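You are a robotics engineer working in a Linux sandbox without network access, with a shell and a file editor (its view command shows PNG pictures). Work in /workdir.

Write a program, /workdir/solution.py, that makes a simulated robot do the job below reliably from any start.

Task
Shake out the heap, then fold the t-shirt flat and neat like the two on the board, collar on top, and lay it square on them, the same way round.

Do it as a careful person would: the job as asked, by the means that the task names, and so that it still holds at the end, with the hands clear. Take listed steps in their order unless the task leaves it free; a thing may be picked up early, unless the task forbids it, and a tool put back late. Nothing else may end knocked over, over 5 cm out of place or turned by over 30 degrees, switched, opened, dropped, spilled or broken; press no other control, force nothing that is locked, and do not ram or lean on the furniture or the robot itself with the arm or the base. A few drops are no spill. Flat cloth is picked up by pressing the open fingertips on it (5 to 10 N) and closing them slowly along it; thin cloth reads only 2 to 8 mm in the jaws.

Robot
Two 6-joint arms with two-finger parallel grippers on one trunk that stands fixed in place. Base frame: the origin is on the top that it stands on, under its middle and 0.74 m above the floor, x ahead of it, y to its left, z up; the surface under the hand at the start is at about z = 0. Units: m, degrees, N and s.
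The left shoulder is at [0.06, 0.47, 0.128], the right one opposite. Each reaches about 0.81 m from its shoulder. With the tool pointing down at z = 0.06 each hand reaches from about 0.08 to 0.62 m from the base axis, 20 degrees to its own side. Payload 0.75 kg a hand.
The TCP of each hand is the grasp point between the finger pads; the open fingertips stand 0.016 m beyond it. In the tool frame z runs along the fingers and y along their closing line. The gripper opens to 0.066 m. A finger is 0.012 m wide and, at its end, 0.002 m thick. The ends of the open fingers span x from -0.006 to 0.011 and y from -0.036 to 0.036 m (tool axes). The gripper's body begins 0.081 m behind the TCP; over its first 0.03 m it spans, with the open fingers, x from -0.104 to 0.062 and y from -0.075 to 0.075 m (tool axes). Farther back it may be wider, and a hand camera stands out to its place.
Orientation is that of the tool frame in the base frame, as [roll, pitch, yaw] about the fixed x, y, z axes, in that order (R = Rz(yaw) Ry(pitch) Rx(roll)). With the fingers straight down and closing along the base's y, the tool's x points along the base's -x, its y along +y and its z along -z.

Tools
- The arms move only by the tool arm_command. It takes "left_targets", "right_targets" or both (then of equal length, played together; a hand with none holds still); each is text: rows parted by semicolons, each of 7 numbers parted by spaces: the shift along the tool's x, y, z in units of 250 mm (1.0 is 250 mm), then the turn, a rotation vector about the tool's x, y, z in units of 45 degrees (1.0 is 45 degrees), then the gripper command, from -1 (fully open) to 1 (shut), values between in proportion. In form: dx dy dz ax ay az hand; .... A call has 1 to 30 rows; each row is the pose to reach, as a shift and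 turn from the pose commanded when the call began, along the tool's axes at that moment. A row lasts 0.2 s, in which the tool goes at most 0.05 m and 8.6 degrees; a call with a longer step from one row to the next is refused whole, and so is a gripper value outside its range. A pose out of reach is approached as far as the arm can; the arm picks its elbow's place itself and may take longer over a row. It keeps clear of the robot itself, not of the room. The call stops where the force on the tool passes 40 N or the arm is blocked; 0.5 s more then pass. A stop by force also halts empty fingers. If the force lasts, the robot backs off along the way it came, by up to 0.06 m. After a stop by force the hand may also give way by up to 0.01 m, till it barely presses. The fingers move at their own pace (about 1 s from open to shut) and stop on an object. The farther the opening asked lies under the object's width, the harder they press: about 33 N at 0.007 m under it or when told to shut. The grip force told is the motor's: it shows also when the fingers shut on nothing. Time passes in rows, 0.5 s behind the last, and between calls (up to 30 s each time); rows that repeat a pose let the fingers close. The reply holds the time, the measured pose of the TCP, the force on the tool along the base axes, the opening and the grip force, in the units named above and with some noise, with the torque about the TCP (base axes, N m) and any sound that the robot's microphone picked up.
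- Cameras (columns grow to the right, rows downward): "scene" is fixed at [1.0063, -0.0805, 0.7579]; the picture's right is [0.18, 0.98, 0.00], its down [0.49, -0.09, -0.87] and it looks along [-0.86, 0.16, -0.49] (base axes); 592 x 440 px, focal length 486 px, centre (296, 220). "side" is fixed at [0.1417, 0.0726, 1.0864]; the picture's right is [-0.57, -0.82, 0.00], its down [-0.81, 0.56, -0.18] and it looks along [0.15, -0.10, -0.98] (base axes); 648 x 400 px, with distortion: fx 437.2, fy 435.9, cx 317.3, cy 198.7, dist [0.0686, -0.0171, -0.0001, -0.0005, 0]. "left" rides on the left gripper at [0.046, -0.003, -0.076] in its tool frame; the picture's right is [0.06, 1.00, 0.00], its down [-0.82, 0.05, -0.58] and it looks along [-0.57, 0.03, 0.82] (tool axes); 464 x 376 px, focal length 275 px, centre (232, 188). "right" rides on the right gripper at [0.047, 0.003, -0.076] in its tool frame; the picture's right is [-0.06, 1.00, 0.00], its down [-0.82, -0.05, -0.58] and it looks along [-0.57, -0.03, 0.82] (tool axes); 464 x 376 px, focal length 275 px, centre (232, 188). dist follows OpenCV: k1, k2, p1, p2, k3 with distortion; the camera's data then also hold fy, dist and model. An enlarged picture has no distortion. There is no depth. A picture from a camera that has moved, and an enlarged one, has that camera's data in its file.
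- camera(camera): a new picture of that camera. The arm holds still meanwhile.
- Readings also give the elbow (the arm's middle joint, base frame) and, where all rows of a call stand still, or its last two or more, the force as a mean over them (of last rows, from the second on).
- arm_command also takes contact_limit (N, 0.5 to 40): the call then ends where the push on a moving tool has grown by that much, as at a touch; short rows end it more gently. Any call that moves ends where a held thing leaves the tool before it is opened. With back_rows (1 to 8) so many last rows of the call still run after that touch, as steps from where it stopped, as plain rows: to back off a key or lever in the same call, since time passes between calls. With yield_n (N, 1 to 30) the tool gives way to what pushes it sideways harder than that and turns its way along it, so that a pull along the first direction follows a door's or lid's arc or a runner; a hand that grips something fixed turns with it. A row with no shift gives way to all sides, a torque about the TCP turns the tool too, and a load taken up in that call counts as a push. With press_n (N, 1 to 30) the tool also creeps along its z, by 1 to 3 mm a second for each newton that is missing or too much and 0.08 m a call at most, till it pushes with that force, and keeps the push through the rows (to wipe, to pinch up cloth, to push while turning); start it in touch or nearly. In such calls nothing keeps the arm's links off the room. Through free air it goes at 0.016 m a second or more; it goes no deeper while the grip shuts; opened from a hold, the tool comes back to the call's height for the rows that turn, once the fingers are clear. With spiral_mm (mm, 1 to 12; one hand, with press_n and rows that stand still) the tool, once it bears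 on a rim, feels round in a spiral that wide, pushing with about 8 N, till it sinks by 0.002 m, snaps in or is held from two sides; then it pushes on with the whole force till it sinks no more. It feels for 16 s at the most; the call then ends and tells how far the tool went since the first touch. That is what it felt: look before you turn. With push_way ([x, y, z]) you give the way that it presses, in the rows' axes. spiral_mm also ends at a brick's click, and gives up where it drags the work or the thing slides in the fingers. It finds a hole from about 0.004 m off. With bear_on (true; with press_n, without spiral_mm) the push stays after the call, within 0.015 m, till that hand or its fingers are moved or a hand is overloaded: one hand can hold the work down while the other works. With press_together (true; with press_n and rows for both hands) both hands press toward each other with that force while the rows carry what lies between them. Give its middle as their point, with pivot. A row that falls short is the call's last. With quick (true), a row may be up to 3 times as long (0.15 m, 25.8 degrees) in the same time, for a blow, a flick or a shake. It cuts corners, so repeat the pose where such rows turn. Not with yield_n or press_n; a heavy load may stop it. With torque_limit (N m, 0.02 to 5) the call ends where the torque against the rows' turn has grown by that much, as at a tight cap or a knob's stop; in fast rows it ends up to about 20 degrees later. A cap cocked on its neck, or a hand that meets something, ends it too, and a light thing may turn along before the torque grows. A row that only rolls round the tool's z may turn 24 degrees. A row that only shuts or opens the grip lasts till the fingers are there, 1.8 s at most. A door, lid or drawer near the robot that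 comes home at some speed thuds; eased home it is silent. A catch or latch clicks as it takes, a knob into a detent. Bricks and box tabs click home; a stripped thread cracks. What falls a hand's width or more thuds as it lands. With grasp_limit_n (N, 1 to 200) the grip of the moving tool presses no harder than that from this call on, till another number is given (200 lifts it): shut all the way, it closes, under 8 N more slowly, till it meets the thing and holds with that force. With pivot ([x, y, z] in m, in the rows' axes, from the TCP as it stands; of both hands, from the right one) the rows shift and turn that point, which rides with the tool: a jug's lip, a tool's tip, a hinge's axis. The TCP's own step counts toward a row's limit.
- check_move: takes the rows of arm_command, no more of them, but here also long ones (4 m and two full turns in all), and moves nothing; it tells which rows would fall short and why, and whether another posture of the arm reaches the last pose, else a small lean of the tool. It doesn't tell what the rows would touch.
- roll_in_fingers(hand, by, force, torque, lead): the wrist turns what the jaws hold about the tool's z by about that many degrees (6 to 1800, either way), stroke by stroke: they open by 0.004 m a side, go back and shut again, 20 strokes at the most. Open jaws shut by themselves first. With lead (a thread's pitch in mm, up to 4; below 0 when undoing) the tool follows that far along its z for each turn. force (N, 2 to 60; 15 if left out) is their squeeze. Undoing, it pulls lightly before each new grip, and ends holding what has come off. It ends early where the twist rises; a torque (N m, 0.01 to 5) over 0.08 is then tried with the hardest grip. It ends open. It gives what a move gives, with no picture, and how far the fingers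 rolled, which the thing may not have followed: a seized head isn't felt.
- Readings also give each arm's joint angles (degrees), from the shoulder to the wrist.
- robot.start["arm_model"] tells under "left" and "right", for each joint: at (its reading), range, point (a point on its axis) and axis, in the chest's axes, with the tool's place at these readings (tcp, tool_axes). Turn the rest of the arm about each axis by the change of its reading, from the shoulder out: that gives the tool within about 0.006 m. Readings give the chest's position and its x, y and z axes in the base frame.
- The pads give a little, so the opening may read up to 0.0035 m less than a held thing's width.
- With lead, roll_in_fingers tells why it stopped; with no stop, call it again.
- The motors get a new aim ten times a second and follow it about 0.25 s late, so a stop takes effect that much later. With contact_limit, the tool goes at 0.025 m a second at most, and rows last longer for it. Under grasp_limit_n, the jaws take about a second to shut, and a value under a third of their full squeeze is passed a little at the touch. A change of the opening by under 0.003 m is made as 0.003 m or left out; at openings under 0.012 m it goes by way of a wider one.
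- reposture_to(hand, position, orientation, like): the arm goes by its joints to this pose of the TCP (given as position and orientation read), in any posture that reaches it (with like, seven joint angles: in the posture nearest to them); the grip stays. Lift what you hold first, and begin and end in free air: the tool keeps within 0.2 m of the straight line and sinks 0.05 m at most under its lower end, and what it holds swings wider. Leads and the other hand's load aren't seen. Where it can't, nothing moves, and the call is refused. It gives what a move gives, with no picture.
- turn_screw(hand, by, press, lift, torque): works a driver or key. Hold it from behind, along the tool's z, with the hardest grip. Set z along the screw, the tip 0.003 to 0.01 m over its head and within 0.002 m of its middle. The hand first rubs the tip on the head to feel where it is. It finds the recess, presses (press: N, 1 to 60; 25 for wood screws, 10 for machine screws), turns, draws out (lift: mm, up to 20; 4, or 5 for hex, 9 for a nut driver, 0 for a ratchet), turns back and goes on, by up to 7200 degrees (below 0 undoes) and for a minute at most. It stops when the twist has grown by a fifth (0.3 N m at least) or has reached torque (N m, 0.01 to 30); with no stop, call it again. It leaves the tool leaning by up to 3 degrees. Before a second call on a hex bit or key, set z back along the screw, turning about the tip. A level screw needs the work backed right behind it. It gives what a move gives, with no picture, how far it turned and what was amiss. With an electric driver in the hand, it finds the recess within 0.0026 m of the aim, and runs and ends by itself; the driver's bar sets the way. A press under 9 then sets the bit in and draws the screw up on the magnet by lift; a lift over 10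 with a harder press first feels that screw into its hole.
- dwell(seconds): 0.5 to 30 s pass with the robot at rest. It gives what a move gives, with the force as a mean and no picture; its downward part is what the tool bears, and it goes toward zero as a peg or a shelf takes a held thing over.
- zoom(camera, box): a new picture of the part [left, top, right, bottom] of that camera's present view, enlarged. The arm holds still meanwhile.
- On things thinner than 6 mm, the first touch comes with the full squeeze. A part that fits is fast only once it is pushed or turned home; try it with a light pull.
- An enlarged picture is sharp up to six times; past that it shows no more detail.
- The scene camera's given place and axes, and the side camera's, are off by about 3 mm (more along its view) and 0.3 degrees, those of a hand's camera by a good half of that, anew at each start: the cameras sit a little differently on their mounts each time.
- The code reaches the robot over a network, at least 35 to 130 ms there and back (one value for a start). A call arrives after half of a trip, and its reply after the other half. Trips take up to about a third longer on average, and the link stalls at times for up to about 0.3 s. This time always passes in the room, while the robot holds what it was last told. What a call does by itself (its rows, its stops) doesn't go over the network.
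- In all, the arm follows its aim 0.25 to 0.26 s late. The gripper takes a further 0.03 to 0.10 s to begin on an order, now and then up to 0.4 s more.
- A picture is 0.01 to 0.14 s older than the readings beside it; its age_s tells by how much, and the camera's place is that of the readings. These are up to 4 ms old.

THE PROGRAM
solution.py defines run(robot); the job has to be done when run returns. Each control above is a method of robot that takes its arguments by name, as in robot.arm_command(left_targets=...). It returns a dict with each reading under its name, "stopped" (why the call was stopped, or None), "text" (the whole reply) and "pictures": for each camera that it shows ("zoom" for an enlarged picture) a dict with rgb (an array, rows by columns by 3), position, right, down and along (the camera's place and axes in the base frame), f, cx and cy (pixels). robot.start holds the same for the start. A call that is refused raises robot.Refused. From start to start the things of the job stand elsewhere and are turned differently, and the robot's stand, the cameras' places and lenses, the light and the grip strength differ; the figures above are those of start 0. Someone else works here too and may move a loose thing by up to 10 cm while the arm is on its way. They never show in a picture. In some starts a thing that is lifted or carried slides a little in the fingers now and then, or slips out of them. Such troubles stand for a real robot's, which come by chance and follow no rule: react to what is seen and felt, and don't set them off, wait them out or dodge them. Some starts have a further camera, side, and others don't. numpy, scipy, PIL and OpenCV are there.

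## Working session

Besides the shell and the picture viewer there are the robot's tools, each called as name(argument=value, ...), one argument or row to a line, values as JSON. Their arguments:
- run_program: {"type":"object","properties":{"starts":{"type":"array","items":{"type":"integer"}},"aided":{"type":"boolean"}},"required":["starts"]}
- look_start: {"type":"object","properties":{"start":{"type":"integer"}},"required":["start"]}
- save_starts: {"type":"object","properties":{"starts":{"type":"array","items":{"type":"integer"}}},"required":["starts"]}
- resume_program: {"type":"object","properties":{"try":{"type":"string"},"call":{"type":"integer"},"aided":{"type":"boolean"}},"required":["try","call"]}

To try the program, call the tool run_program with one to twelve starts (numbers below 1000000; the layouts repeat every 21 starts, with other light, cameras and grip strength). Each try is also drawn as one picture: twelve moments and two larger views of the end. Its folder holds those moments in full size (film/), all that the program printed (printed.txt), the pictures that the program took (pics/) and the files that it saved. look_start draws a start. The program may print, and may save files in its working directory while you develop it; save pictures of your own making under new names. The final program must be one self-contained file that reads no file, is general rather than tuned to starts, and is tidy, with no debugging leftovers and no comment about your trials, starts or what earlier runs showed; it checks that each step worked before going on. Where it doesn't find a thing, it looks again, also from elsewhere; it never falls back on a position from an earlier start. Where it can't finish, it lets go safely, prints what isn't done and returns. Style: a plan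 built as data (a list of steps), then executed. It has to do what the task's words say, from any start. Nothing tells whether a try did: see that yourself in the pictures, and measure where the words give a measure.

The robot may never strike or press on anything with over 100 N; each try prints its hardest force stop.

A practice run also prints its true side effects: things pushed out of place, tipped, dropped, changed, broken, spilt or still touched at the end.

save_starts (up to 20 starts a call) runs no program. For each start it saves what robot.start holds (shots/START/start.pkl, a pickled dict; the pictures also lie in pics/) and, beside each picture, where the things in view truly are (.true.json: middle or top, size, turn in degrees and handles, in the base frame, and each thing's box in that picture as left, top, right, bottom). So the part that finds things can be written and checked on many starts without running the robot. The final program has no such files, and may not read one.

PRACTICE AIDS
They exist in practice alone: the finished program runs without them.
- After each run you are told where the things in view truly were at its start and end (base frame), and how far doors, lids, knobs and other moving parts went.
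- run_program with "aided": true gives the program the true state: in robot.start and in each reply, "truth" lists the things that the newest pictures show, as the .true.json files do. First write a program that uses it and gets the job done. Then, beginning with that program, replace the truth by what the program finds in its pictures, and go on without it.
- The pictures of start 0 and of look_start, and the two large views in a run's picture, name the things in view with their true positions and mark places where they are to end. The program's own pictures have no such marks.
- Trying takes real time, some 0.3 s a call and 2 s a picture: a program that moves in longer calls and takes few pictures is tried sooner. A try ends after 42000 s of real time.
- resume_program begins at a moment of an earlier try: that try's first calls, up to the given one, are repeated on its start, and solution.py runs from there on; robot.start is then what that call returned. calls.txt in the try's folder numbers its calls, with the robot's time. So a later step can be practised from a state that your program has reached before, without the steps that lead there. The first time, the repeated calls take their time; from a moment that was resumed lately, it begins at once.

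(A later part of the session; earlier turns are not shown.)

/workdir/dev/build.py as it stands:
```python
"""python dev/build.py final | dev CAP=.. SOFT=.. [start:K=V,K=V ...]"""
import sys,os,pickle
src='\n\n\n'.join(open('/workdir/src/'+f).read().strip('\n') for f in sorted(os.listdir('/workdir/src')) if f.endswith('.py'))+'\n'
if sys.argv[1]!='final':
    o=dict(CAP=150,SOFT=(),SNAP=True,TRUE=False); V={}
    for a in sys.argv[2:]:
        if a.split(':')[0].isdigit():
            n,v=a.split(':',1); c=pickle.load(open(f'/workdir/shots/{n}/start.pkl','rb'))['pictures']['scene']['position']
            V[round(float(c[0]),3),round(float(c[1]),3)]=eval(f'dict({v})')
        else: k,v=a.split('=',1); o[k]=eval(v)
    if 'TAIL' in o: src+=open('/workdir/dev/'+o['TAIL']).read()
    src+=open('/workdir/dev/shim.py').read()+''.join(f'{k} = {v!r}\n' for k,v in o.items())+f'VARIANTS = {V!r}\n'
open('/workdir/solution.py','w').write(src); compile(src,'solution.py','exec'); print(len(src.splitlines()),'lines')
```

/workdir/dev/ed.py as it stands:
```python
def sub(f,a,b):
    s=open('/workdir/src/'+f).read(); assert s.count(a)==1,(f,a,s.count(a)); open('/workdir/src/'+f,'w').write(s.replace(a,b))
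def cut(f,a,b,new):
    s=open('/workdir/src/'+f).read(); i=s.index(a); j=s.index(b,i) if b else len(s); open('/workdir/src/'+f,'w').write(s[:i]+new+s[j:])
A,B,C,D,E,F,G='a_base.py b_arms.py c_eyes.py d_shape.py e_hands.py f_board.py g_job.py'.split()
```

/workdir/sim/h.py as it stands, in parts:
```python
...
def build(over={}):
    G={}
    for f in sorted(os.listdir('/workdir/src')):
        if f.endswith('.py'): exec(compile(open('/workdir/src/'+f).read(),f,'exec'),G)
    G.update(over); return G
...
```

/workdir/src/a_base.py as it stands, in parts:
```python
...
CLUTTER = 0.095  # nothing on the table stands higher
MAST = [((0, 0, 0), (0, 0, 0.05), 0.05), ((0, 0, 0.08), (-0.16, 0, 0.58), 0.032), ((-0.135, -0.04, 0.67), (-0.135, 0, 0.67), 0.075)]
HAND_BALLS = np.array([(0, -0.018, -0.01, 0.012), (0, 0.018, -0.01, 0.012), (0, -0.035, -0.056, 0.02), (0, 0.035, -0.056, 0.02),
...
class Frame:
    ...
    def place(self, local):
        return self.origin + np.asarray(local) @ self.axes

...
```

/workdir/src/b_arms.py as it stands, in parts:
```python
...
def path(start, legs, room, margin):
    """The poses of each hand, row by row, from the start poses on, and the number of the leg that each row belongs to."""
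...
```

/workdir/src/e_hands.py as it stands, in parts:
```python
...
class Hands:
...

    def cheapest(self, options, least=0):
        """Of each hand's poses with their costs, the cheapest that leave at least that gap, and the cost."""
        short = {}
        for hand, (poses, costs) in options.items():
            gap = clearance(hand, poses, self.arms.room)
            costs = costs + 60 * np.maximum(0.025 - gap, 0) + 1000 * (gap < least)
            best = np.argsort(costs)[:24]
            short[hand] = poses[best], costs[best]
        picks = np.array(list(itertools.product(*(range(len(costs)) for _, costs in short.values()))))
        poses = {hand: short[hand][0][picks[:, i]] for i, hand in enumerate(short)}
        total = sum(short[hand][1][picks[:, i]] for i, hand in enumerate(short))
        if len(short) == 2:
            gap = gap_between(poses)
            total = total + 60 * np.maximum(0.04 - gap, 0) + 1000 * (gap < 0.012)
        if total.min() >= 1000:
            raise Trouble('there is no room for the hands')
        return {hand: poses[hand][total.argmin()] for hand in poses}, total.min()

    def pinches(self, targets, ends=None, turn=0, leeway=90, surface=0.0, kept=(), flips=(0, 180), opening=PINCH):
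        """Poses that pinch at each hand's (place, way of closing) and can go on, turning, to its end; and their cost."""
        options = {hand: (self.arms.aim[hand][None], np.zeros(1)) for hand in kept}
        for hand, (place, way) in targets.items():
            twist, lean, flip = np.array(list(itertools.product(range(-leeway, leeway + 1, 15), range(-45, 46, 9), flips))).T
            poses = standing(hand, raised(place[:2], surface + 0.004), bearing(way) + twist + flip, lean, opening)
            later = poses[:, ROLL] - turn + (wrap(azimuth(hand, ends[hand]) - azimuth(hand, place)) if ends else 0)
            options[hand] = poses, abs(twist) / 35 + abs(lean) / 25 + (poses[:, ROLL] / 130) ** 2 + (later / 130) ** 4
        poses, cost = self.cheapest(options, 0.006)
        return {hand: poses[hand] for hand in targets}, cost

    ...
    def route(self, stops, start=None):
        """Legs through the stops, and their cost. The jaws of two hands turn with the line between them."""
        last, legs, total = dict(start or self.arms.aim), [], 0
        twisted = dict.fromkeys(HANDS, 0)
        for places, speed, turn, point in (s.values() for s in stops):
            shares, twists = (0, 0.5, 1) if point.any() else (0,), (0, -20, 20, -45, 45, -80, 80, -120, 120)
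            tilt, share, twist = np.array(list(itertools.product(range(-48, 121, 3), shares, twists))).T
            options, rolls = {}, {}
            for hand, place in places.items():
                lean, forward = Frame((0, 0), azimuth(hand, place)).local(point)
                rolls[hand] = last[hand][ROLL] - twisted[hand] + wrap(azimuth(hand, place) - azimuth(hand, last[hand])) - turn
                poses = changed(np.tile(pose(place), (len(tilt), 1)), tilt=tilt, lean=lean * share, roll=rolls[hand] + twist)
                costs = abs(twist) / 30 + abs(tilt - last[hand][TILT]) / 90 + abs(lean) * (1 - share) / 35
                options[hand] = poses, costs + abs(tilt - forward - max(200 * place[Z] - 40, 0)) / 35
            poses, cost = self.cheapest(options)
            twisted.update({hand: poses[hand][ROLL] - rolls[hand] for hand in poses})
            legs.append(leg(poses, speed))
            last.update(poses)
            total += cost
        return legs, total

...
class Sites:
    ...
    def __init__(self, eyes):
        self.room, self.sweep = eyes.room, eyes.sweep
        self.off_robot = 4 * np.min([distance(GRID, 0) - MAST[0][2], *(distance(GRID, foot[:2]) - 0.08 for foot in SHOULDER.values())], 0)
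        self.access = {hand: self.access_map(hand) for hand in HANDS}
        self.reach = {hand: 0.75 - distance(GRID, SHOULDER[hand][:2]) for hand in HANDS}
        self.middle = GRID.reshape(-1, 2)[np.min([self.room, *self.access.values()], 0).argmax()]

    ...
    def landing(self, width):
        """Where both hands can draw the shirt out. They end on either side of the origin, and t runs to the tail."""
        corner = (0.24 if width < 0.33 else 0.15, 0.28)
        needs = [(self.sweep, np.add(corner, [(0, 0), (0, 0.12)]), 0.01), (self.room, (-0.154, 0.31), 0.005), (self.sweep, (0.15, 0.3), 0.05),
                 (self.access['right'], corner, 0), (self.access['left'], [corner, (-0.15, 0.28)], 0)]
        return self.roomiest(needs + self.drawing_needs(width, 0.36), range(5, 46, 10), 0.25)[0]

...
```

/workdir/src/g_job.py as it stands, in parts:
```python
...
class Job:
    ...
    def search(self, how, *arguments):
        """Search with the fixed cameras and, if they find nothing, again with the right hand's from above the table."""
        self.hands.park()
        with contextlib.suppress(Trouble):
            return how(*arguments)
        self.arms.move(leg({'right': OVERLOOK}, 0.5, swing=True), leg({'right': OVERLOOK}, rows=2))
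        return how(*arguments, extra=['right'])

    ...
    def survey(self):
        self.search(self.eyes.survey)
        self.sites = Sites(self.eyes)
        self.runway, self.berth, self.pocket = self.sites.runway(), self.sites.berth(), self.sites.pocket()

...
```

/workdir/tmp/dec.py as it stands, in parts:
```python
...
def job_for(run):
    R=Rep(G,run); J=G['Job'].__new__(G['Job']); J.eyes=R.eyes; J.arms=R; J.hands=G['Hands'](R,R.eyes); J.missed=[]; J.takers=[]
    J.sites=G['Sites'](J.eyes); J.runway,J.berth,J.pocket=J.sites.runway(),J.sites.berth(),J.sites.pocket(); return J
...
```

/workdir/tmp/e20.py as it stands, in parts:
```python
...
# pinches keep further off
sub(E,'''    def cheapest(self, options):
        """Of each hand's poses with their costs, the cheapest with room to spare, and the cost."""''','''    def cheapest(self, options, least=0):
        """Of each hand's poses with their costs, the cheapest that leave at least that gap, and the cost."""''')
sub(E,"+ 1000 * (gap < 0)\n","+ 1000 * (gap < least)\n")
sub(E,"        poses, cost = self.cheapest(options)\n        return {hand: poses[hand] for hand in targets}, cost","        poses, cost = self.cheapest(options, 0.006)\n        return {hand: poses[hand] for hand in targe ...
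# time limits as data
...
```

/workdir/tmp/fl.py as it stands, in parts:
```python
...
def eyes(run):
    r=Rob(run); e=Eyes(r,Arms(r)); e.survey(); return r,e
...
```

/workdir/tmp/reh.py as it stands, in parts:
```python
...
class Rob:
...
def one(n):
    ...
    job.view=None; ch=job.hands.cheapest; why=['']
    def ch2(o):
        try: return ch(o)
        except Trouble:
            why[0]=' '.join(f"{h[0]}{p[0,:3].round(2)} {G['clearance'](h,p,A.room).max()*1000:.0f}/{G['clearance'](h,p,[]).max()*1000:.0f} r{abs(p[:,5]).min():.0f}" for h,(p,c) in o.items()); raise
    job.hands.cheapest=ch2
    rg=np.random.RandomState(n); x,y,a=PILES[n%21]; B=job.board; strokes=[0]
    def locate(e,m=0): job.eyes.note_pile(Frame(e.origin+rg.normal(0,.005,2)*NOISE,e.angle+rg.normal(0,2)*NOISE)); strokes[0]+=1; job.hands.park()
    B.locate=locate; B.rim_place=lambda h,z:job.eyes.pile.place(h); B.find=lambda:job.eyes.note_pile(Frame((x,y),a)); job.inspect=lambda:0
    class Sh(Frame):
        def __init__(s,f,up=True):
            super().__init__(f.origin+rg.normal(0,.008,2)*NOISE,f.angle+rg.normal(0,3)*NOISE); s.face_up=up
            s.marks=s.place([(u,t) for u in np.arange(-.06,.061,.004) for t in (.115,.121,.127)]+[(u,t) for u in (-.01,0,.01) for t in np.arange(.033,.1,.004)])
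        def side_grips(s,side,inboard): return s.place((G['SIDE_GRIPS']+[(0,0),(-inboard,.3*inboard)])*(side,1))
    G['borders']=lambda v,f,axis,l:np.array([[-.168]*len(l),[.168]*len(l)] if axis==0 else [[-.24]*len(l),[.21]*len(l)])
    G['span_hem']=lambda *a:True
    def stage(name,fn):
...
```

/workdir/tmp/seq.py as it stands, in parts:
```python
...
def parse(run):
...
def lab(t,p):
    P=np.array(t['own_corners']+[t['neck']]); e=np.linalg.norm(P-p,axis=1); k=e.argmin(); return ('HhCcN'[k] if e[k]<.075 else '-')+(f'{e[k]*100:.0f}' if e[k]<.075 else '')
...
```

```bash
cd /workdir/tmp; sed -i 's/def ch2(o):/def ch2(o,*a):/; s/try: return ch(o)$/try: return ch(o,*a)/; s/job.inspect=lambda:0/job.inspect=B.portrait=lambda:0/' reh.py; sed -i 's/J.missed=\[\]/J.tried=[]/' dec.py; time MODE="lays cloth" python reh.py 2>&1 | cut -c1-330
```

```text
0 H 10 | 2r0.378 | Hup 11 | 3l0.378 | Hdn 7 | 6l0.378 | Bup 7 | 6l0.378 | Bdn 7 | HX 20 | X 11 | [0. 0. 0.] | Z 1
1 H 2 | 3r0.378 | Hup 13 | 3l0.378 | Hdn 1 | 6l0.378 | Bup 1 | 3l0.378 | Bdn 1 | HX 4 | X 20 | [0. 0. 0.] | Z 4
2 H 6 | 3r0.378 | Hup 6 | 3l0.378 | Hdn 10 | 6l0.378 | Bup 10 | 6l0.378 | Bdn 10 | HX 24 | X 25 | [0. 0. 0.] | Z 7
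3 H 22 | 3r0.378 | Hup 16 | 3l0.378 | Hdn 12 | 6l0.378 | Bup 6 | 6l0.378 | Bdn 13 | HX 20 | X 11 | [0. 0. 0.] | Z 9
4 H 13 | 3r0.378 | Hup 8 | 3l0.378 | Hdn 6 | 6l0.378 | Bup 16 | 6l0.378 | Bdn 16 | HX 11 | X 11 | [0. 0. 0.] | Z -1r:[park, move][0.09 0.1  0.17][ 9  0 92]
5 H 6 | 2r0.378 | Hup 4 | 2l0.378 | Hdn 6 | 6l0.378 | Bup 6 | 6l0.378 | Bdn 17 | HX -1r:[pinch, move][ 0.29 -0.01  0.15][ -7   6 -40] | X 16 | [0. 0. 0.] | Z 9
6 H 15 | 3r0.378 | Hup 18 | 3l0.378 | Hdn 0 | 6l0.378 | Bup 0 | 3l0.378 | Bdn 0 | HX 23 | X 27 | [0. 0. 0.] | Z -1r:[pinch, move][ 0.38 -0.04  0.15][ 0  0 73]
7 H 7 | 3r0.378 | Hup 15 | 3l0.378 | Hdn 4 | 6l0.378 | Bup 9 | 6l0.378 | Bdn 9 | HX 22 | X 17 | [0. 0. 0.] | Z 2
8 H 9 | 3r0.378 | Hup 8 | 3l0.378 | Hdn 2 | 6l0.378 | Bup 6 | 6l0.378 | Bdn 6 | HX 23 | X -1r:[pinch, move][0.11 0.03 0.15][-12 -14  48] | [0. 0. 0.] | Z 10
9 H 2 | 3r0.378 | Hup 7 | 3l0.378 | Hdn 8 | 6l0.378 | Bup 8 | 6l0.378 | Bdn 8 | HX 16 | X 16 | [0. 0. 0.] | Z 1
10 H 13 | 2r0.388 | Hup 3 | 3l0.378 | Hdn 4 | 6l0.378 | Bup -2r:[pinch, move][0.44 0.1  0.15][40 23 25] | 6l0.378 | Bdn 15 | HX 7 | X 7 | [0. 0. 0.] | Z -1r:[pinch, move][0.37 0.03 0.15][14 23 57]
11 H 11 | 3r0.378 | Hup 3 | 3l0.378 | Hdn 10 | 6l0.378 | Bup 15 | 6l0.378 | Bdn 17 | HX 7 | X 18 | [0. 0. 0.] | Z 1
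12 FAIL H the hands by_corners/hold/pinches l[0.27 0.3  0.  ] 40/40 r5 r[0.41 0.04 0.  ] 4/37 r2 | 2r0.388 | Hup 7 | 2l0.388 | Hdn 3 | 5l0.378 | Bup -1r:[hoist, move][0.43 0.08 0.01][34 18  7] | 3l0.378 | Bdn 3 | HX 0 | X 10 | [0. 0. 0.] | Z 3
13 H 20 | 3r0.378 | Hup 13 | 3l0.378 | Hdn -2r:[pinch, move][0.49 0.04 0.15][33 16 24] | 6l0.378 | Bup 10 | 6l0.378 | Bdn 10 | HX 14 | X 14 | [0. 0. 0.] | Z 0
14 H 21 | 3r0.378 | Hup 4 | 3l0.378 | Hdn 8 | 6l0.378 | Bup 1 | 6l0.378 | Bdn 8 | HX 24 | X 25 | [0. 0. 0.] | Z -1r:[park, move][0.09 0.07 0.17][ 3  0 95]
15 H 22 | 3r0.378 | Hup 8 | 3l0.378 | Hdn -0r:[pinch, move][ 0.49 -0.01  0.15][22 16 34] | 6l0.378 | Bup 3 | 6l0.378 | Bdn 3 | HX 27 | X 30 | [0. 0. 0.] | Z 5
16 H 9 | 3r0.378 | Hup 7 | 3l0.378 | Hdn 4 | 6l0.378 | Bup 13 | 6l0.378 | Bdn 16 | HX 10 | X -0r:[pinch, move][0.12 0.05 0.15][-6 -7 51] | [0. 0. 0.] | Z -1r:[park, move][0.08 0.1  0.17][ 9  0 92]
17 H 8 | 3r0.378 | Hup 10 | 2l0.378 | Hdn -1r:[park, move][0.41 0.07 0.17][ 27   0 106] | 6l0.378 | Bup -1r:[park, move][0.41 0.07 0.17][ 27   0 -21] | 6l0.378 | Bdn 11 | HX -1r:[park, move][0.16 0.04 0.17][-3 18  8] | X -1r:[park, move][0.16 0.04 0.17][-3 18  7] | [0. 0. 0.] | Z 9
18 H 5 | 2r0.378 | Hup -3l:[carry, move][-0.01  0.27  0.05][  1   0 -22] | 2l0.378 | Hdn -2r:[park, move][0.4  0.04 0.17][ 18   0 117] | 3r0.378 | Bup 2 | 3l0.378 | Bdn -2r:[park, move][0.4  0.04 0.17][ 18   0 -58] | HX 7 | X 14 | [0. 0. 0.] | Z -0r:[park, move][0.08 0.1  0.17][ 9  0 93]
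19 H 0 | 3r0.378 | Hup 14 | 3l0.378 | Hdn 1 | 6l0.378 | Bup 1 | 6l0.378 | Bdn 14 | HX 18 | X 8 | [0. 0. 0.] | Z 6
20 H 2 | 3r0.378 | Hup 15 | 3l0.378 | Hdn 15 | 6l0.378 | Bup 17 | 6l0.378 | Bdn 19 | HX -2r:[pinch, move][ 0.31 -0.04  0.15][-12  13 -47] | X 4 | [0. 0. 0.] | Z 3
real	0m57.223s
user	1m45.972s
sys	0m1.104s
```

```bash
cd /workdir/tmp; PX=200 N=8 TXT=1 python dec.py 027 136 138 143 2>&1 | cut -c1-1200
```

```text
136 18:trail>blind 0.43[- N2] 25:blind>blind 0.41[H7 C4] 32:blind>blind 0.41[h1 C4] 39:blind>hem 0.30[h1 H1] 46:hem>blind 0.43[N2 H4] 58:right>blind 0.39[h3 C3] 65:blind>blind 0.43[h3 N5] 72:blind>blind 0.32[H3 -] 79:blind>hem 0.22[H5 h7] 94:hem>right 0.40[h5 -] 116:right>right 0.38[h4 -] 128:right>blind 0.43[h4 c2] 140:blind>blind 0.43[C2 c2] 147:blind>hem 0.26[h2 H5] 156:hem>hem 0.30[h4 H3] 181:trail>blind 0.43[h4 c5] 189:blind>blind 0.43[h4 N4] 196:blind>blind 0.34[H1 c4] 211:blind>hem 0.22[C3 -]
138 33:trail>blind 0.43[C1 c1] 40:blind>hem 0.26[h2 H5] 49:hem>left 0.40[- -] 79:trail>blind 0.43[C3 c2] 86:blind>hem 0.22[h2 -] 95:hem>hem 0.30[h2 H3] 107:hem>left 0.40[H2 -] 119:left->left 0.38[H2 -] 131:right>right 0.38[h1 C2] 143:right>blind 0.43[h0 c2] 155:blind>blind 0.43[h1 N5] 162:blind>hem 0.26[h2 H6] 171:hem>blind 0.34[h3 H2] 198:trail>blind 0.43[h2 c6] 206:blind>blind 0.34[h3 C2] 213:blind>hem 0.30[C1 h2] 220:hem>blind 0.43[c6 h4]
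143 20:trail>blind 0.37[h2 N5] 27:blind>hem 0.30[H3 h4] 34:hem>left 0.40[H6 N1] 46:left->left 0.38[- -] 58:hem>right 0.40[- N5] 71:right>blind 0.41[h5 C3] 78:blind>blind 0.22[h3 c7] 85:blind>blind 0.35[- N2] 92:blind>blind 0.39[N7 -] 99:blind>hem 0.30[c2 -] 106:hem>hem 0.30[C2 -] 113:hem>blind 0.43[C2 c1] 120:blind>hem 0.30[h3 H2] 127:hem>hem 0.22[C1 c6] 134:hem>blind 0.40[C1 H2] 141:blind>hem 0.30[H2 h2] 148:hem>MID[- -]
```

View /workdir/tmp/o.png

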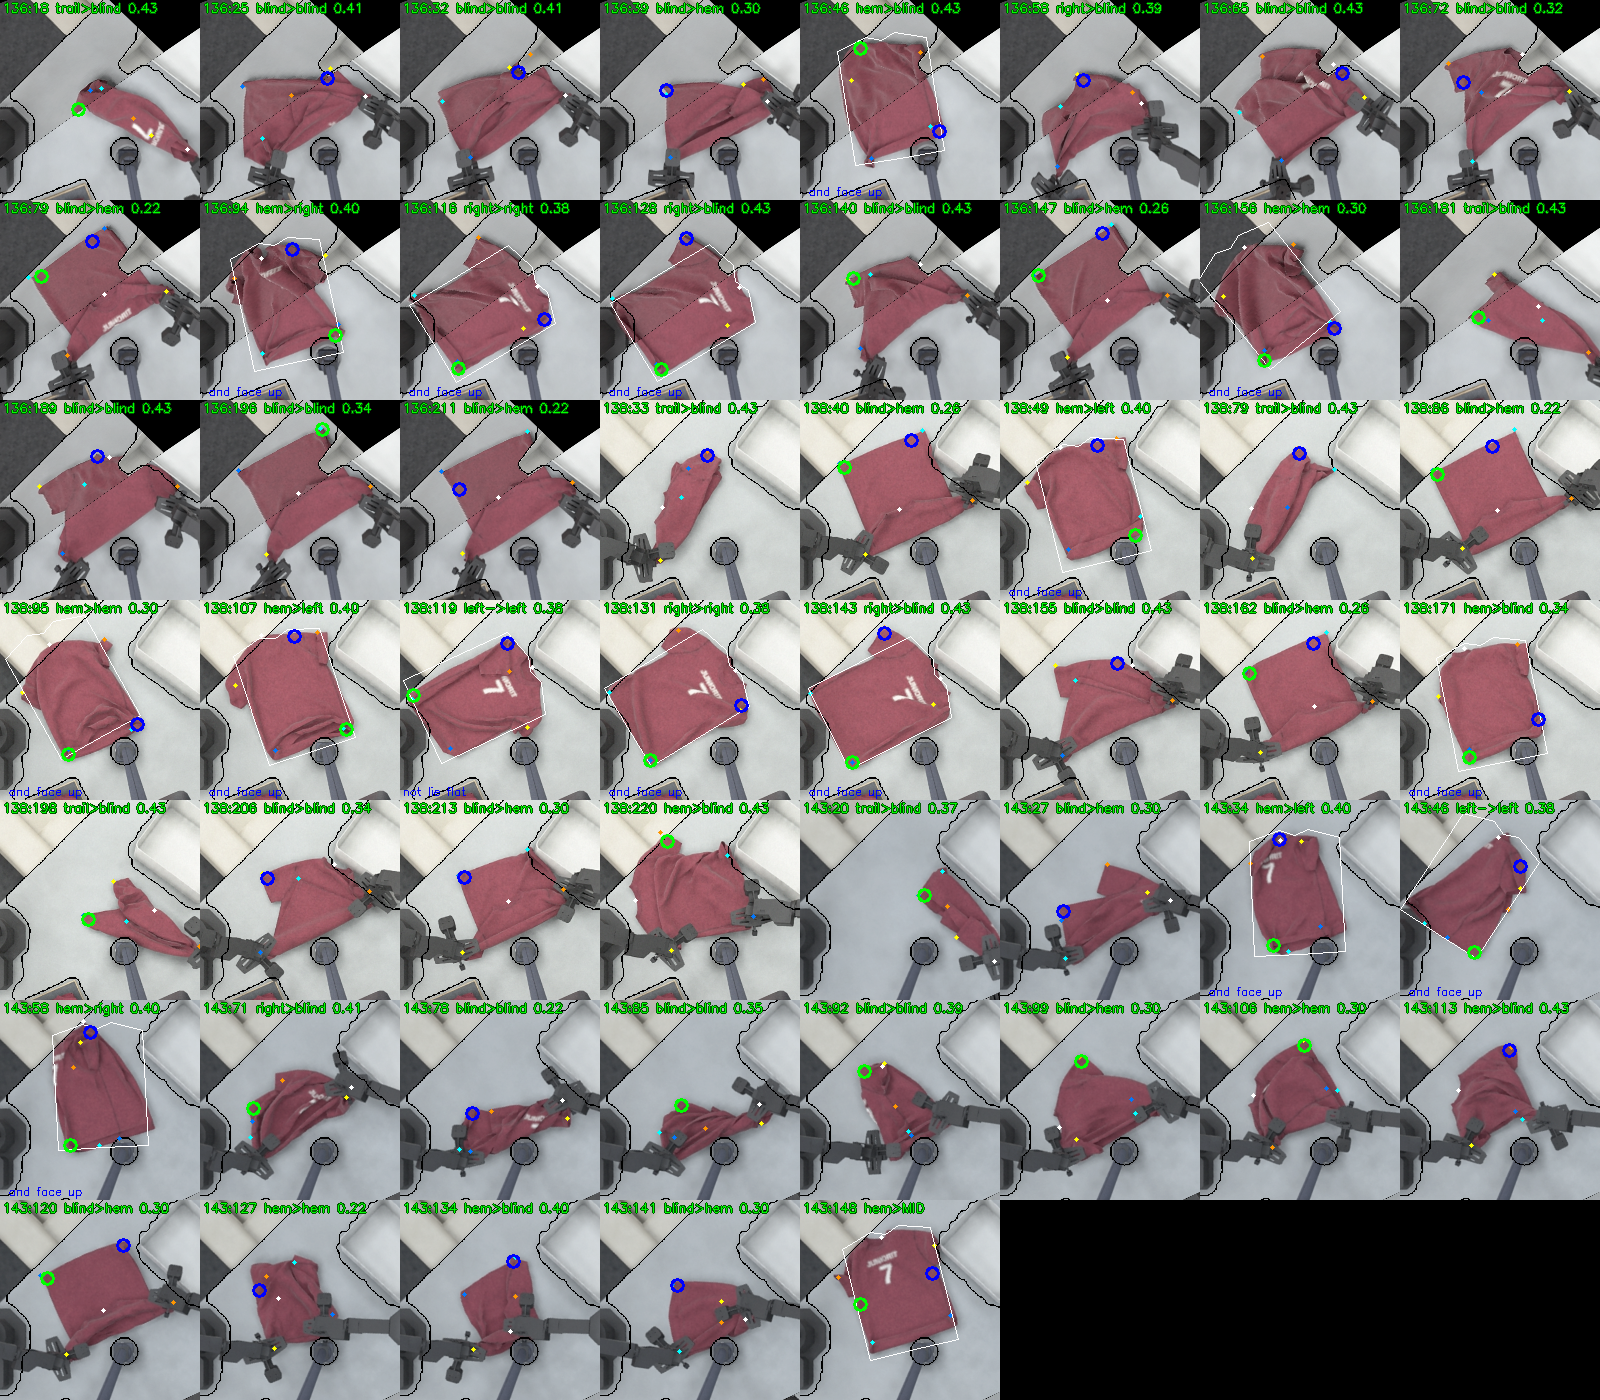

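```bash
cd /workdir; cat > tmp/e22.py <<'E'
from ed import *
sub(E,'''    def cheapest(self, options, least=0):
        """Of each hand's poses with their costs, the cheapest that leave at least that gap, and the cost."""''','''    def cheapest(self, options):
        """Of each hand's poses with their costs, the cheapest with room to spare, and the cost."""''')
sub(E,"+ 1000 * (gap < least)\n","+ 1000 * (gap < 0)\n")
sub(E,"self.cheapest(options, 0.006)","self.cheapest(options)")
sub(A,"MAST = [((0, 0, 0), (0, 0, 0.05), 0.05),","MAST_FOOT = 0.05\nMAST = [((0, 0, 0), (0, 0, 0.05), MAST_FOOT + 0.008),")
for f in (C,E,F):
    s=open('/workdir/src/'+f).read().replace('MAST[0][2]','MAST_FOOT'); open('/workdir/src/'+f,'w').write(s)
E
PYTHONPATH=dev python tmp/e22.py; for s in 136 138 143 144; do echo $s; grep "SITES\|CHOICE next_lay.*by_side" runs/027_start$s/log.txt | cut -c1-420; done
```

```text
136
  SITES [0.045, 0.072] 22 [0.175, 0.137] -59 [0.215, 0.202] -17
  CHOICE next_lay [(-3.2, 'by_side:-1,0.08'), (-0.6, 'by_corners:(<<run_path>.Tip object at 0x7fc61e3b2ba0>, <<run_path>.Tip object at 0x7fc61e3b2d50>),0'), (-0.4, 'by_corners:(<<run_path>.Tip object at 0x7fc61e3b2c30>, <<run_path>.Tip object at 0x7fc61e3b2d50>),0'), (-0.4, 'by_corners:(<<run_path>.Tip object at 0x7fc61e3b2de0>, <<run_path>.Tip object at 0x7fc61e3b2d50>),0')] ['by_side:-1,0 is not there', 'by_side:-1
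  CHOICE next_lay [(-3.2, 'by_side:1,0.08'), (-0.7, 'by_corners:(<<run_path>.Tip object at 0x7fc61e3b3140>, <<run_path>.Tip object at 0x7fc61e3b2ba0>),0'), (-0.6, 'by_corners:(<<run_path>.Tip object at 0x7fc61e3b3140>, <<run_path>.Tip object at 0x7fc61e3b2e70>),0'), (-0.6, 'by_corners:(<<run_path>.Tip object at 0x7fc61e3b3260>, <<run_path>.Tip object at 0x7fc61e3b2e70>),0')] ['by_side:-1,0 e free table', 'by_side:-1,
  CHOICE next_lay [(-2.7, 'by_side:1,0.08'), (-1.9, 'by_corners:(<<run_path>.Tip object at 0x7fc61e3b3530>, <<run_path>.Tip object at 0x7fc61e3b3380>),0'), (-1.5, 'by_corners:(<<run_path>.Tip object at 0x7fc61e3b3530>, <<run_path>.Tip object at 0x7fc61e3b3380>),0.04'), (-0.5, 'by_corners:(<<run_path>.Tip object at 0x7fc61e3b3530>, <<run_path>.Tip object at 0x7fc61e3b35c0>),0')] ['by_side:-1,0 e free table', 'by_side:
  CHOICE next_lay [(-1.2, 'by_side:1,0'), (-1.1, 'by_side:1,0.04'), (-0.9, 'by_side:1,0.08'), (-0.3, 'by_corners:(<<run_path>.Tip object at 0x7fc61e3b2f00>, <<run_path>.Tip object at 0x7fc61e3b2f90>),0')] ['by_side:-1,0 e free table', 'by_side:-1,0.04 e free table', 'by_side:-1,0.08 e free table']
  CHOICE next_lay [(0.1, 'by_corners:(<<run_path>.Tip object at 0x7fc61e3b32f0>, <<run_path>.Tip object at 0x7fc61e3b3140>),0'), (0.2, 'by_corners:(<<run_path>.Tip object at 0x7fc61e3b3140>, <<run_path>.Tip object at 0x7fc61e3b3260>),0'), (0.2, 'by_corners:(<<run_path>.Tip object at 0x7fc61e3b32f0>, <<run_path>.Tip object at 0x7fc61e3b3260>),0'), (0.3, 'by_corners:(<<run_path>.Tip object at 0x7fc61e3b3260>, <<run_pat
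  CHOICE next_lay [(-4.2, 'by_side:1,0'), (-4.0, 'by_side:1,0.04'), (-2.1, 'by_corners:(<<run_path>.Tip object at 0x7fc61e3b3800>, <<run_path>.Tip object at 0x7fc61e3b36e0>),0'), (-1.8, 'by_corners:(<<run_path>.Tip object at 0x7fc61e3b3800>, <<run_path>.Tip object at 0x7fc61e3b36e0>),0.04')] ['by_side:-1,0 or the hands', 'by_side:-1,0.04 or the hands', 'by_side:-1,0.08 or the hands', 'by_side:1,0.08 is not there']
138
  SITES [0.05, 0.055] 22 [0.195, 0.145] -59 [0.215, 0.19] -20
  CHOICE next_lay [(-4.1, 'by_side:1,0'), (-3.9, 'by_side:1,0.04'), (-3.8, 'by_side:1,0.08'), (-0.5, 'by_corners:(<<run_path>.Tip object at 0x7f8e3c50ef90>, <<run_path>.Tip object at 0x7f8e3c50ec30>),0')] ['by_side:-1,0 or the hands', 'by_side:-1,0.04 or the hands', 'by_side:-1,0.08 or the hands']
  CHOICE next_lay [(-2.0, 'by_corners:(<<run_path>.Tip object at 0x7f8e3c50f0b0>, <<run_path>.Tip object at 0x7f8e3c50f260>),0'), (-1.7, 'by_corners:(<<run_path>.Tip object at 0x7f8e3c50f0b0>, <<run_path>.Tip object at 0x7f8e3c50f260>),0.04'), (-1.4, 'by_corners:(<<run_path>.Tip object at 0x7f8e3c50f0b0>, <<run_path>.Tip object at 0x7f8e3c50f260>),0.08'), (-0.7, 'by_corners:(<<run_path>.Tip object at 0x7f8e3c50f0b0>,
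  CHOICE next_lay [(-4.1, 'by_side:1,0.04'), (-3.9, 'by_side:1,0.08'), (0.0, 'by_corners:(<<run_path>.Tip object at 0x7f8e3c50ede0>, <<run_path>.Tip object at 0x7f8e3c50eba0>),0'), (0.1, 'by_corners:(<<run_path>.Tip object at 0x7f8e3c50ef90>, <<run_path>.Tip object at 0x7f8e3c50eba0>),0')] ['by_side:-1,0 e free table', 'by_side:-1,0.04 e free table', 'by_side:-1,0.08 e free table', 'by_side:1,0 or the hands']
  CHOICE next_lay [(-2.9, 'by_side:1,0'), (-2.7, 'by_side:1,0.04'), (-2.4, 'by_side:1,0.08'), (-1.7, 'by_side:-1,0')] []
  CHOICE next_lay [(-0.3, 'by_side:1,0'), (-0.1, 'by_side:1,0.04'), (0.1, 'by_side:1,0.08'), (0.6, 'by_corners:(<<run_path>.Tip object at 0x7f8e3c50ede0>, <<run_path>.Tip object at 0x7f8e3c50f4a0>),0')] ['by_side:-1,0 e free table', 'by_side:-1,0.04 e free table', 'by_side:-1,0.08 e free table']
  CHOICE next_lay [(1.0, 'by_corners:(<<run_path>.Tip object at 0x7f8e3c50ef90>, <<run_path>.Tip object at 0x7f8e3c50f380>),0'), (1.1, 'by_corners:(<<run_path>.Tip object at 0x7f8e3c50ef00>, <<run_path>.Tip object at 0x7f8e3c50f6e0>),0'), (1.2, 'by_corners:(<<run_path>.Tip object at 0x7f8e3c50ef90>, <<run_path>.Tip object at 0x7f8e3c50f6e0>),0'), (1.3, 'by_corners:(<<run_path>.Tip object at 0x7f8e3c50ef00>, <<run_pat
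  CHOICE next_lay [(-4.1, 'by_side:1,0'), (-3.9, 'by_side:1,0.04'), (-3.8, 'by_side:1,0.08'), (-3.2, 'by_side:-1,0.08')] ['by_side:-1,0 or the hands', 'by_side:-1,0.04 or the hands']
143
  SITES [0.06, 0.048] 21 [0.22, 0.133] -51 [0.225, 0.178] -20
  CHOICE next_lay [(-3.9, 'by_side:-1,0.08'), (-3.5, 'by_side:1,0.04'), (-3.2, 'by_side:1,0.08'), (-0.5, 'by_corners:(<<run_path>.Tip object at 0x7f6bd242ede0>, <<run_path>.Tip object at 0x7f6bd242eba0>),0')] ['by_side:-1,0 or the hands', 'by_side:-1,0.04 or the hands', 'by_side:1,0 is not there']
  CHOICE next_lay [(-2.9, 'by_corners:(<<run_path>.Tip object at 0x7f6bd242f140>, <<run_path>.Tip object at 0x7f6bd242f020>),0'), (-2.6, 'by_corners:(<<run_path>.Tip object at 0x7f6bd242f140>, <<run_path>.Tip object at 0x7f6bd242f020>),0.04'), (-2.3, 'by_corners:(<<run_path>.Tip object at 0x7f6bd242f140>, <<run_path>.Tip object at 0x7f6bd242f020>),0.08'), (-2.2, 'by_side:-1,0.08')] ['by_side:-1,0 is not there', 'by_s
  CHOICE next_lay [(-3.2, 'by_side:-1,0.08'), (-2.1, 'by_corners:(<<run_path>.Tip object at 0x7f6bd242f260>, <<run_path>.Tip object at 0x7f6bd242f410>),0'), (-1.8, 'by_corners:(<<run_path>.Tip object at 0x7f6bd242f260>, <<run_path>.Tip object at 0x7f6bd242f410>),0.04'), (-1.4, 'by_corners:(<<run_path>.Tip object at 0x7f6bd242f260>, <<run_path>.Tip object at 0x7f6bd242f410>),0.08')] ['by_side:-1,0 is not there', 'by_s
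144
  SITES [0.06, 0.065] 21 [0.21, 0.13] -65 [0.215, 0.185] -20
  CHOICE next_lay [(-4.3, 'by_side:1,0'), (-4.1, 'by_side:1,0.04'), (-3.9, 'by_side:1,0.08'), (-2.1, 'by_corners:(<<run_path>.Tip object at 0x7f7c1362ef00>, <<run_path>.Tip object at 0x7f7c1362eba0>),0')] ['by_side:-1,0 or the hands', 'by_side:-1,0.04 e free table', 'by_side:-1,0.08 e free table']
  CHOICE next_lay [(-2.9, 'by_side:1,0'), (-2.6, 'by_side:1,0.04'), (-2.4, 'by_side:1,0.08'), (0.2, 'by_corners:(<<run_path>.Tip object at 0x7f7c1362f020>, <<run_path>.Tip object at 0x7f7c1362ee70>),0')] ['by_side:-1,0 is not there', 'by_side:-1,0.04 e free table', 'by_side:-1,0.08 e free table']
  CHOICE next_lay [(-0.2, 'by_side:1,0'), (-0.0, 'by_side:1,0.04'), (0.1, 'by_corners:(<<run_path>.Tip object at 0x7f7c1362f380>, <<run_path>.Tip object at 0x7f7c1362f0b0>),0'), (0.2, 'by_side:1,0.08')] ['by_side:-1,0 e free table', 'by_side:-1,0.04 e free table', 'by_side:-1,0.08 e free table']
  CHOICE next_lay [(0.5, 'by_corners:(<<run_path>.Tip object at 0x7f7c1362f6e0>, <<run_path>.Tip object at 0x7f7c1362f800>),0'), (0.5, 'by_corners:(<<run_path>.Tip object at 0x7f7c1362f770>, <<run_path>.Tip object at 0x7f7c1362f920>),0'), (0.7, 'by_corners:(<<run_path>.Tip object at 0x7f7c1362f6e0>, <<run_path>.Tip object at 0x7f7c1362f920>),0'), (0.7, 'by_corners:(<<run_path>.Tip object at 0x7f7c1362f800>, <<run_pat
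```

```bash
cd /workdir/tmp; cat seq.py | head -40; grep -A12 "LAY n=.*blind" ../runs/027_start136/log.txt | sed -n 1,14p | cut -c1-200
```

```text
"""seq.py RUN lanes[:lo:hi] : the view after each lay/trail, with kind and the true grips"""
from v import *
def parse(run):
    n=0; TR={}; got={}; ev=[]; cur={}; W={}; T={}
    for l in open(f'/workdir/runs/{run}/log.txt'):
        m=re.match(r'\[(\d+) t=([\d.]+) .*?\] (\S+) (\S*)',l)
        if m: n=int(m[1]); got[n]=cur=dict(cur); W[n]=m[4]; T[n]=float(m[2])
        if 'TRUTH' in l: TR[n]=json.loads(l.split('TRUTH')[1])
        m=re.match(r'\s+([lr]) aim=(\[.*?\]) (\[.*?\]) got=(\[.*?\])',l)
        if m: cur[m[1]]=np.array(eval(m[4]))
        m=re.match(r'  LAY n=(\d+) t=\d+ (\w+) (.*)',l)
        if m: ev.append((n,m[2]+('-' if m[3].strip().endswith('-1)') else '')))
        if 'arm_command' in l and 'trail/carry' in l: ev.append((n,'trail'))
    return TR,got,ev,W,T
def lab(t,p):
    P=np.array(t['own_corners']+[t['neck']]); e=np.linalg.norm(P-p,axis=1); k=e.argmin(); return ('HhCcN'[k] if e[k]<.075 else '-')+(f'{e[k]*100:.0f}' if e[k]<.075 else '')
if __name__=='__main__':
    px=int(os.environ.get('PX',175)); N=int(os.environ.get('N',9)); ims=[]; c=(.19,.09); w=.74
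    for a in sys.argv[2:]:
        s,*r=a.split(':'); lo,hi=map(int,r) if r else (0,999); run=f'{sys.argv[1]}_start{s}'; TR,got,ev,W,T=parse(run); C=calls(run)
        for n,kind in ev:
            k=next((i for i,x in enumerate(C) if x[0]>n and x[1]=='side' and 'has_moved' not in x[2]),None)
            if k is None or not lo<=C[k][0]<=hi: continue
            m=C[k][0]; im=top(C[k][4],c,w,px); im=np.where(im.sum(2,keepdims=True)>0,im,top(C[k+1][4],c,w,px)) if k+1<len(C) else im
            im=(255*(im/255.)**.8).astype('u1').copy(); to=lambda q:(int((c[1]+w/2-q[1])/w*px),int((c[0]+w/2-q[0])/w*px)); t=TR.get(m+1) or TR[max(x for x in TR if x<=m)]
            for q,col in zip(t['own_corners']+[t['neck']],[(0,255,255),(0,120,255),(255,255,0),(255,150,0),(255,255,255)]): cv2.circle(im,to(q),2,col,-1)
            cv2.putText(im,f"{s}:{m} {kind} {lab(t,got[m]['l'])} {lab(t,got[m]['r'])}",(2,11),0,.4,(0,255,0),1); ims.append(im)
        while len(ims)%N and not os.environ.get('PACK'): ims.append(np.zeros((1,1,3),'u1'))
    cv2.imwrite('o.png',tile(ims,N)[...,::-1]); print(len(ims))
  LAY n=21 t=30 blind (0.43, 0.49)
[22 t=34.4 w=591 cpu=0.23] arm_command lay/hoist/play left_targets=17 right_targets=17 quick=True
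     l p=[0.3999, 0.4456, 0.525] o=[125.8, 43.8, 112.7] F=[-2.0, 1.2, -3.9] op=0.0029 gf=33.0 q=[4, -26, 0, 78, 0, 63, -40]
     r p=[0.4676, 0.0169, 0.5035] o=[-82.4, -32.2, -44.0] F=[-4.5, -6.0, -5.3] op=0.0017 gf=33.1 q=[50, 18, 0, 55, 0, 10, -123]
     TEXT left joints allow a turn about the tool's z of: [130.0, -210.0] | right joints allow a turn about the tool's z of: [300.0, -50.0]
     TRUTH {"own_corners": [[0.471, 0.423, 0.491], [0.442, 0.393, 0.218], [0.45, 0.084, 0.273], [0.464, 0.272, 0.374]], "neck": [0.479, 0.031, 0.5], "top_z": 0.537, "lies_open": 0.19}
     l aim=[0.418, 0.448, 0.53] [66.0, 0.0, 40.0] got=[0.414, 0.445, 0.518] [65.0, -0.0, 40.0]
     r aim=[0.478, 0.022, 0.53] [99.0, 0.0, -123.0] got=[0.478, 0.029, 0.505] [96.0, -0.0, -122.0]
[23 t=34.4 w=593 cpu=0.00] camera lay/<lambda>/snap camera=scene
     TRUTH {"own_corners": [[0.471, 0.422, 0.494], [0.424, 0.389, 0.219], [0.444, 0.084, 0.275], [0.458, 0.271, 0.374]], "neck": [0.48, 0.032, 0.502], "top_z": 0.539, "lies_open": 0.19}
[24 t=39.2 w=643 cpu=0.08] arm_command lay/carry/play left_targets=20 right_targets=20 quick=True
     l p=[-0.0118, 0.2023, 0.0443] o=[179.5, 0.2, 160.2] F=[0.0, -2.1, 2.8] op=0.0026 gf=32.7 q=[105, -3, 0, 132, 0, 52, 85]
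     r p=[0.2103, -0.1651, 0.0416] o=[179.8, 0.4, -28.1] F=[0.3, 1.5, 2.1] op=0.0017 gf=32.5 q=[64, 7, 0, 119, 0, 54, -89]
--
```

```bash
cd /workdir/tmp; cat > cc.py <<'E'
from seq import *
rows=[]
for d in sorted(glob.glob('/workdir/runs/02[367]_start*')):
    run=os.path.basename(d); TR,got,ev,W,T=parse(run); L=open(d+'/log.txt').read()
    for j,(n,kind) in enumerate(ev):
        if kind!='blind': continue
        a=re.search(rf'LAY n={n} t=\d+ blind \((?:np.float64\()?([\d.]+)\)?, ([\d.]+)',L)
        ks=[k for k in range(n+1,n+8) if 'lay/carry' in W.get(k,'')]; hs=[k for k in range(n+1,n+8) if 'lay/hoist' in W.get(k,'')]
        if not ks or not hs: continue
        m=ks[-1]; t=TR.get(m+2) or TR.get(m)
        if not t: continue
        l,r=got[m]['l'],got[m]['r']; g=lab(t,l)[0]+lab(t,r)[0]
        o=(l+r)[:2]/2; S=(r-l)[:2]; S/=np.linalg.norm(S); Tt=np.array([-S[1],S[0]])
        h=[((np.array(q[:2])-o)@S,(np.array(q[:2])-o)@Tt) for q in t['own_corners'][:2]]; up=(got[hs[-1]]['l']+got[hs[-1]]['r'])/2
        if g.lower() in ('cc','cn','nc'): print(run[-12:].replace('_start','/'),g,a[1],a[2],f'ang={np.degrees(np.arctan2(Tt[1],Tt[0])):.0f} travel={(up[:2]-o)@Tt:.2f}',np.round(sorted(h),2).tolist(),'next',ev[j+1][1] if j+1<len(ev) else '',re.search(rf'LAY n={ev[j+1][0]} t=\d+ \w+ \((?:np.float64\()?([\d.]+)',L)[1][:4] if j+1<len(ev) and ev[j+1][1]!='trail' else '')
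E
python cc.py
```

```text
023/100 Cc 0.43 0.49 ang=27 travel=0.42 [[-0.13, 0.25], [0.21, 0.22]] next hem 0.29
023/100 cC 0.43 0.39 ang=28 travel=0.42 [[-0.16, 0.33], [0.17, 0.32]] next hem 0.29
023/101 cC 0.43 0.39 ang=28 travel=0.43 [[-0.11, 0.33], [0.22, 0.27]] next hem 0.25
023/102 Cc 0.43 0.39 ang=25 travel=0.44 [[-0.17, 0.33], [0.18, 0.33]] next hem 0.29
023/102 Cc 0.38 0.49 ang=27 travel=0.42 [[-0.16, 0.29], [0.19, 0.3]] next hem 0.29
023/103 cC 0.43 0.39 ang=25 travel=0.44 [[-0.18, 0.36], [0.17, 0.34]] next hem 0.25
023/85 cC 0.43 0.39 ang=15 travel=0.44 [[-0.12, 0.33], [0.22, 0.29]] next hem 0.29
023/89 Cc 0.43 0.39 ang=27 travel=0.43 [[-0.16, 0.34], [0.18, 0.32]] next hem 0.29
023/93 Cc 0.43 0.49 ang=27 travel=0.42 [[-0.11, 0.24], [0.2, 0.16]] next hem 0.29
023/99 Cc 0.43 0.39 ang=14 travel=0.44 [[-0.12, 0.33], [0.22, 0.26]] next hem 0.29
026/105 Cc 0.43 0.39 ang=30 travel=0.45 [[-0.17, 0.36], [0.17, 0.37]] next hem 0.29
026/108 cC 0.43 0.39 ang=18 travel=0.44 [[-0.15, 0.36], [0.19, 0.33]] next hem 0.29
026/108 cC 0.43 0.39 ang=18 travel=0.44 [[-0.16, 0.36], [0.15, 0.3]] next blind 0.43
026/108 cC 0.43 0.39 ang=19 travel=0.44 [[-0.18, 0.33], [0.17, 0.33]] next hem 0.29
026/109 Cc 0.43 0.39 ang=25 travel=0.43 [[-0.19, 0.34], [0.15, 0.37]] next hem 0.29
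026/111 Cc 0.41 0.49 ang=24 travel=0.43 [[-0.19, 0.34], [0.14, 0.34]] next hem 0.29
026/112 Cc 0.43 0.39 ang=28 travel=0.44 [[-0.12, 0.34], [0.23, 0.3]] next hem 0.29
026/113 Cc 0.43 0.49 ang=32 travel=0.45 [[-0.18, 0.32], [0.15, 0.28]] next hem 0.29
026/115 cC 0.43 0.39 ang=32 travel=0.43 [[-0.15, 0.33], [0.16, 0.29]] next hem 0.29
026/118 Cc 0.43 0.49 ang=24 travel=0.44 [[-0.21, 0.29], [0.12, 0.36]] next hem 0.29
026/119 cC 0.43 0.49 ang=37 travel=0.41 [[-0.12, 0.25], [0.2, 0.18]] next hem 0.29
026/122 cC 0.43 0.49 ang=28 travel=0.45 [[-0.18, 0.29], [0.15, 0.29]] next hem 0.29
026/125 Cc 0.43 0.39 ang=25 travel=0.42 [[-0.17, 0.36], [0.14, 0.29]] next blind 0.43
026/125 Cc 0.43 0.39 ang=24 travel=0.42 [[-0.14, 0.35], [0.21, 0.29]] next hem 0.29
026/125 cC 0.43 0.39 ang=24 travel=0.42 [[-0.12, 0.34], [0.21, 0.29]] next hem 0.29
027/127 cC 0.43 0.39 ang=16 travel=0.44 [[-0.2, 0.32], [0.14, 0.34]] next hem 0.29
027/127 cC 0.43 0.39 ang=15 travel=0.44 [[-0.22, 0.3], [0.13, 0.32]] next hem 0.29
027/127 cC 0.43 0.39 ang=15 travel=0.44 [[-0.25, 0.28], [0.1, 0.33]] next hem 0.29
027/127 cC 0.42 0.49 ang=14 travel=0.44 [[-0.19, 0.28], [0.13, 0.28]] next hem 0.29
027/129 cC 0.39 0.49 ang=31 travel=0.42 [[-0.1, 0.28], [0.17, 0.19]] next hem 0.29
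027/131 Cc 0.43 0.39 ang=28 travel=0.44 [[-0.19, 0.35], [0.15, 0.36]] next hem 0.29
027/132 cC 0.43 0.39 ang=24 travel=0.44 [[-0.24, 0.25], [0.08, 0.31]] next hem 0.29
027/136 cC 0.43 0.39 ang=32 travel=0.45 [[-0.2, 0.32], [0.14, 0.33]] next hem 0.25
027/136 Cc 0.43 0.39 ang=32 travel=0.44 [[-0.18, 0.32], [0.17, 0.33]] next hem 0.25
027/136 Cc 0.43 0.39 ang=32 travel=0.44 [[-0.15, 0.33], [0.19, 0.3]] next blind 0.43
027/136 Cc 0.43 0.39 ang=31 travel=0.44 [[-0.14, 0.32], [0.2, 0.28]] next  
027/138 Cc 0.43 0.39 ang=27 travel=0.43 [[-0.15, 0.34], [0.18, 0.31]] next hem 0.25
027/138 Cc 0.43 0.39 ang=28 travel=0.43 [[-0.18, 0.33], [0.16, 0.32]] next hem 0.25
027/138 Cc 0.43 0.49 ang=27 travel=0.44 [[-0.14, 0.31], [0.19, 0.3]] next hem 0.25
027/138 Cc 0.43 0.49 ang=28 travel=0.43 [[-0.1, 0.27], [0.17, 0.24]] next hem 0.29
027/140 cC 0.43 0.39 ang=35 travel=0.42 [[-0.19, 0.31], [0.15, 0.33]] next hem 0.29
027/143 Cc 0.43 0.49 ang=27 travel=0.45 [[-0.17, 0.32], [0.18, 0.28]] next hem 0.21
027/144 Cc 0.43 0.49 ang=24 travel=0.42 [[-0.13, 0.29], [0.19, 0.24]] next hem 0.29
027/144 cC 0.43 0.49 ang=24 travel=0.42 [[-0.2, 0.3], [0.14, 0.32]] next hem 0.29
```

```bash
cd /workdir; python dev/build.py dev CAP=75 >/dev/null; cd tmp; cat > fm.py <<'E'
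from reh import *
def one(n):
    G=build({}); job=G['Job'](Rob(n)); job.hands.park=lambda *a:0; job.survey(); S=job.sites; F=S.landing(.43); out=[]
    for s in (.11,.13,.15,.17,.19):
        last=0
        for t in np.arange(.14,.37,.01):
            p=F.place((s,t))
            try: G['require'](G['lookup'](job.eyes.room,p)>.012,''); job.hands.pinches({'right':(p,F.axes[1])}); last=t
            except G['Trouble']: break
        out.append(round(last*100))
    L=[]
    for s in (-.19,-.15):
        L.append(round(100*max(t for t in np.arange(.14,.4,.01) if G['lookup'](S.access['left'],F.place((s,t)))>0 or t<.145)))
    return f'{n} {F.origin.round(3)} {F.angle} right reach t at s=.11..19 {out} left {L} sweep(.17,.31)={G["lookup"](S.sweep,F.place((.17,.31))):.3f}'
from multiprocessing import Pool
with Pool(2) as p: print('\n'.join(p.map(one,range(21),1)))
E
python fm.py
```

```text
0 [0.063 0.018] 25 right reach t at s=.11..19 [36, 36, 36, 36, 36] left [33, 34] sweep(.17,.31)=0.085
1 [0.053 0.043] 15 right reach t at s=.11..19 [36, 36, 36, 36, 36] left [32, 34] sweep(.17,.31)=0.061
2 [ 0.118 -0.042] 35 right reach t at s=.11..19 [36, 36, 36, 36, 36] left [35, 35] sweep(.17,.31)=0.091
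3 [0.063 0.028] 18 right reach t at s=.11..19 [36, 36, 36, 36, 36] left [32, 34] sweep(.17,.31)=0.081
4 [0.065 0.015] 25 right reach t at s=.11..19 [36, 36, 36, 36, 36] left [34, 35] sweep(.17,.31)=0.098
5 [0.08  0.015] 29 right reach t at s=.11..19 [36, 36, 36, 36, 14] left [33, 34] sweep(.17,.31)=0.061
6 [0.058 0.028] 15 right reach t at s=.11..19 [36, 36, 36, 36, 36] left [32, 34] sweep(.17,.31)=0.074
7 [0.07 0.01] 28 right reach t at s=.11..19 [36, 36, 36, 36, 36] left [34, 35] sweep(.17,.31)=0.084
8 [ 0.085 -0.002] 32 right reach t at s=.11..19 [36, 36, 36, 36, 36] left [34, 35] sweep(.17,.31)=0.091
9 [0.073 0.015] 28 right reach t at s=.11..19 [36, 36, 36, 36, 36] left [33, 34] sweep(.17,.31)=0.074
10 [0.095 0.025] 29 right reach t at s=.11..19 [36, 36, 36, 26, 15] left [31, 33] sweep(.17,.31)=0.066
11 [0.065 0.018] 25 right reach t at s=.11..19 [36, 36, 36, 36, 36] left [33, 34] sweep(.17,.31)=0.079
12 [0.09  0.032] 28 right reach t at s=.11..19 [36, 36, 29, 14, 0] left [31, 32] sweep(.17,.31)=0.058
13 [0.068 0.013] 25 right reach t at s=.11..19 [36, 36, 36, 36, 36] left [34, 36] sweep(.17,.31)=0.108
14 [ 0.125 -0.048] 38 right reach t at s=.11..19 [36, 36, 36, 36, 36] left [36, 36] sweep(.17,.31)=0.096
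15 [ 0.085 -0.008] 22 right reach t at s=.11..19 [36, 36, 36, 36, 36] left [33, 34] sweep(.17,.31)=0.089
16 [0.075 0.015] 28 right reach t at s=.11..19 [36, 36, 36, 36, 36] left [33, 34] sweep(.17,.31)=0.066
17 [0.08  0.025] 28 right reach t at s=.11..19 [36, 36, 36, 32, 14] left [32, 33] sweep(.17,.31)=0.065
18 [0.083 0.04 ] 25 right reach t at s=.11..19 [36, 36, 29, 16, 0] left [31, 32] sweep(.17,.31)=0.051
19 [0.058 0.03 ] 25 right reach t at s=.11..19 [36, 36, 36, 34, 17] left [33, 34] sweep(.17,.31)=0.053
20 [0.073 0.015] 28 right reach t at s=.11..19 [36, 36, 36, 36, 36] left [33, 34] sweep(.17,.31)=0.071
```

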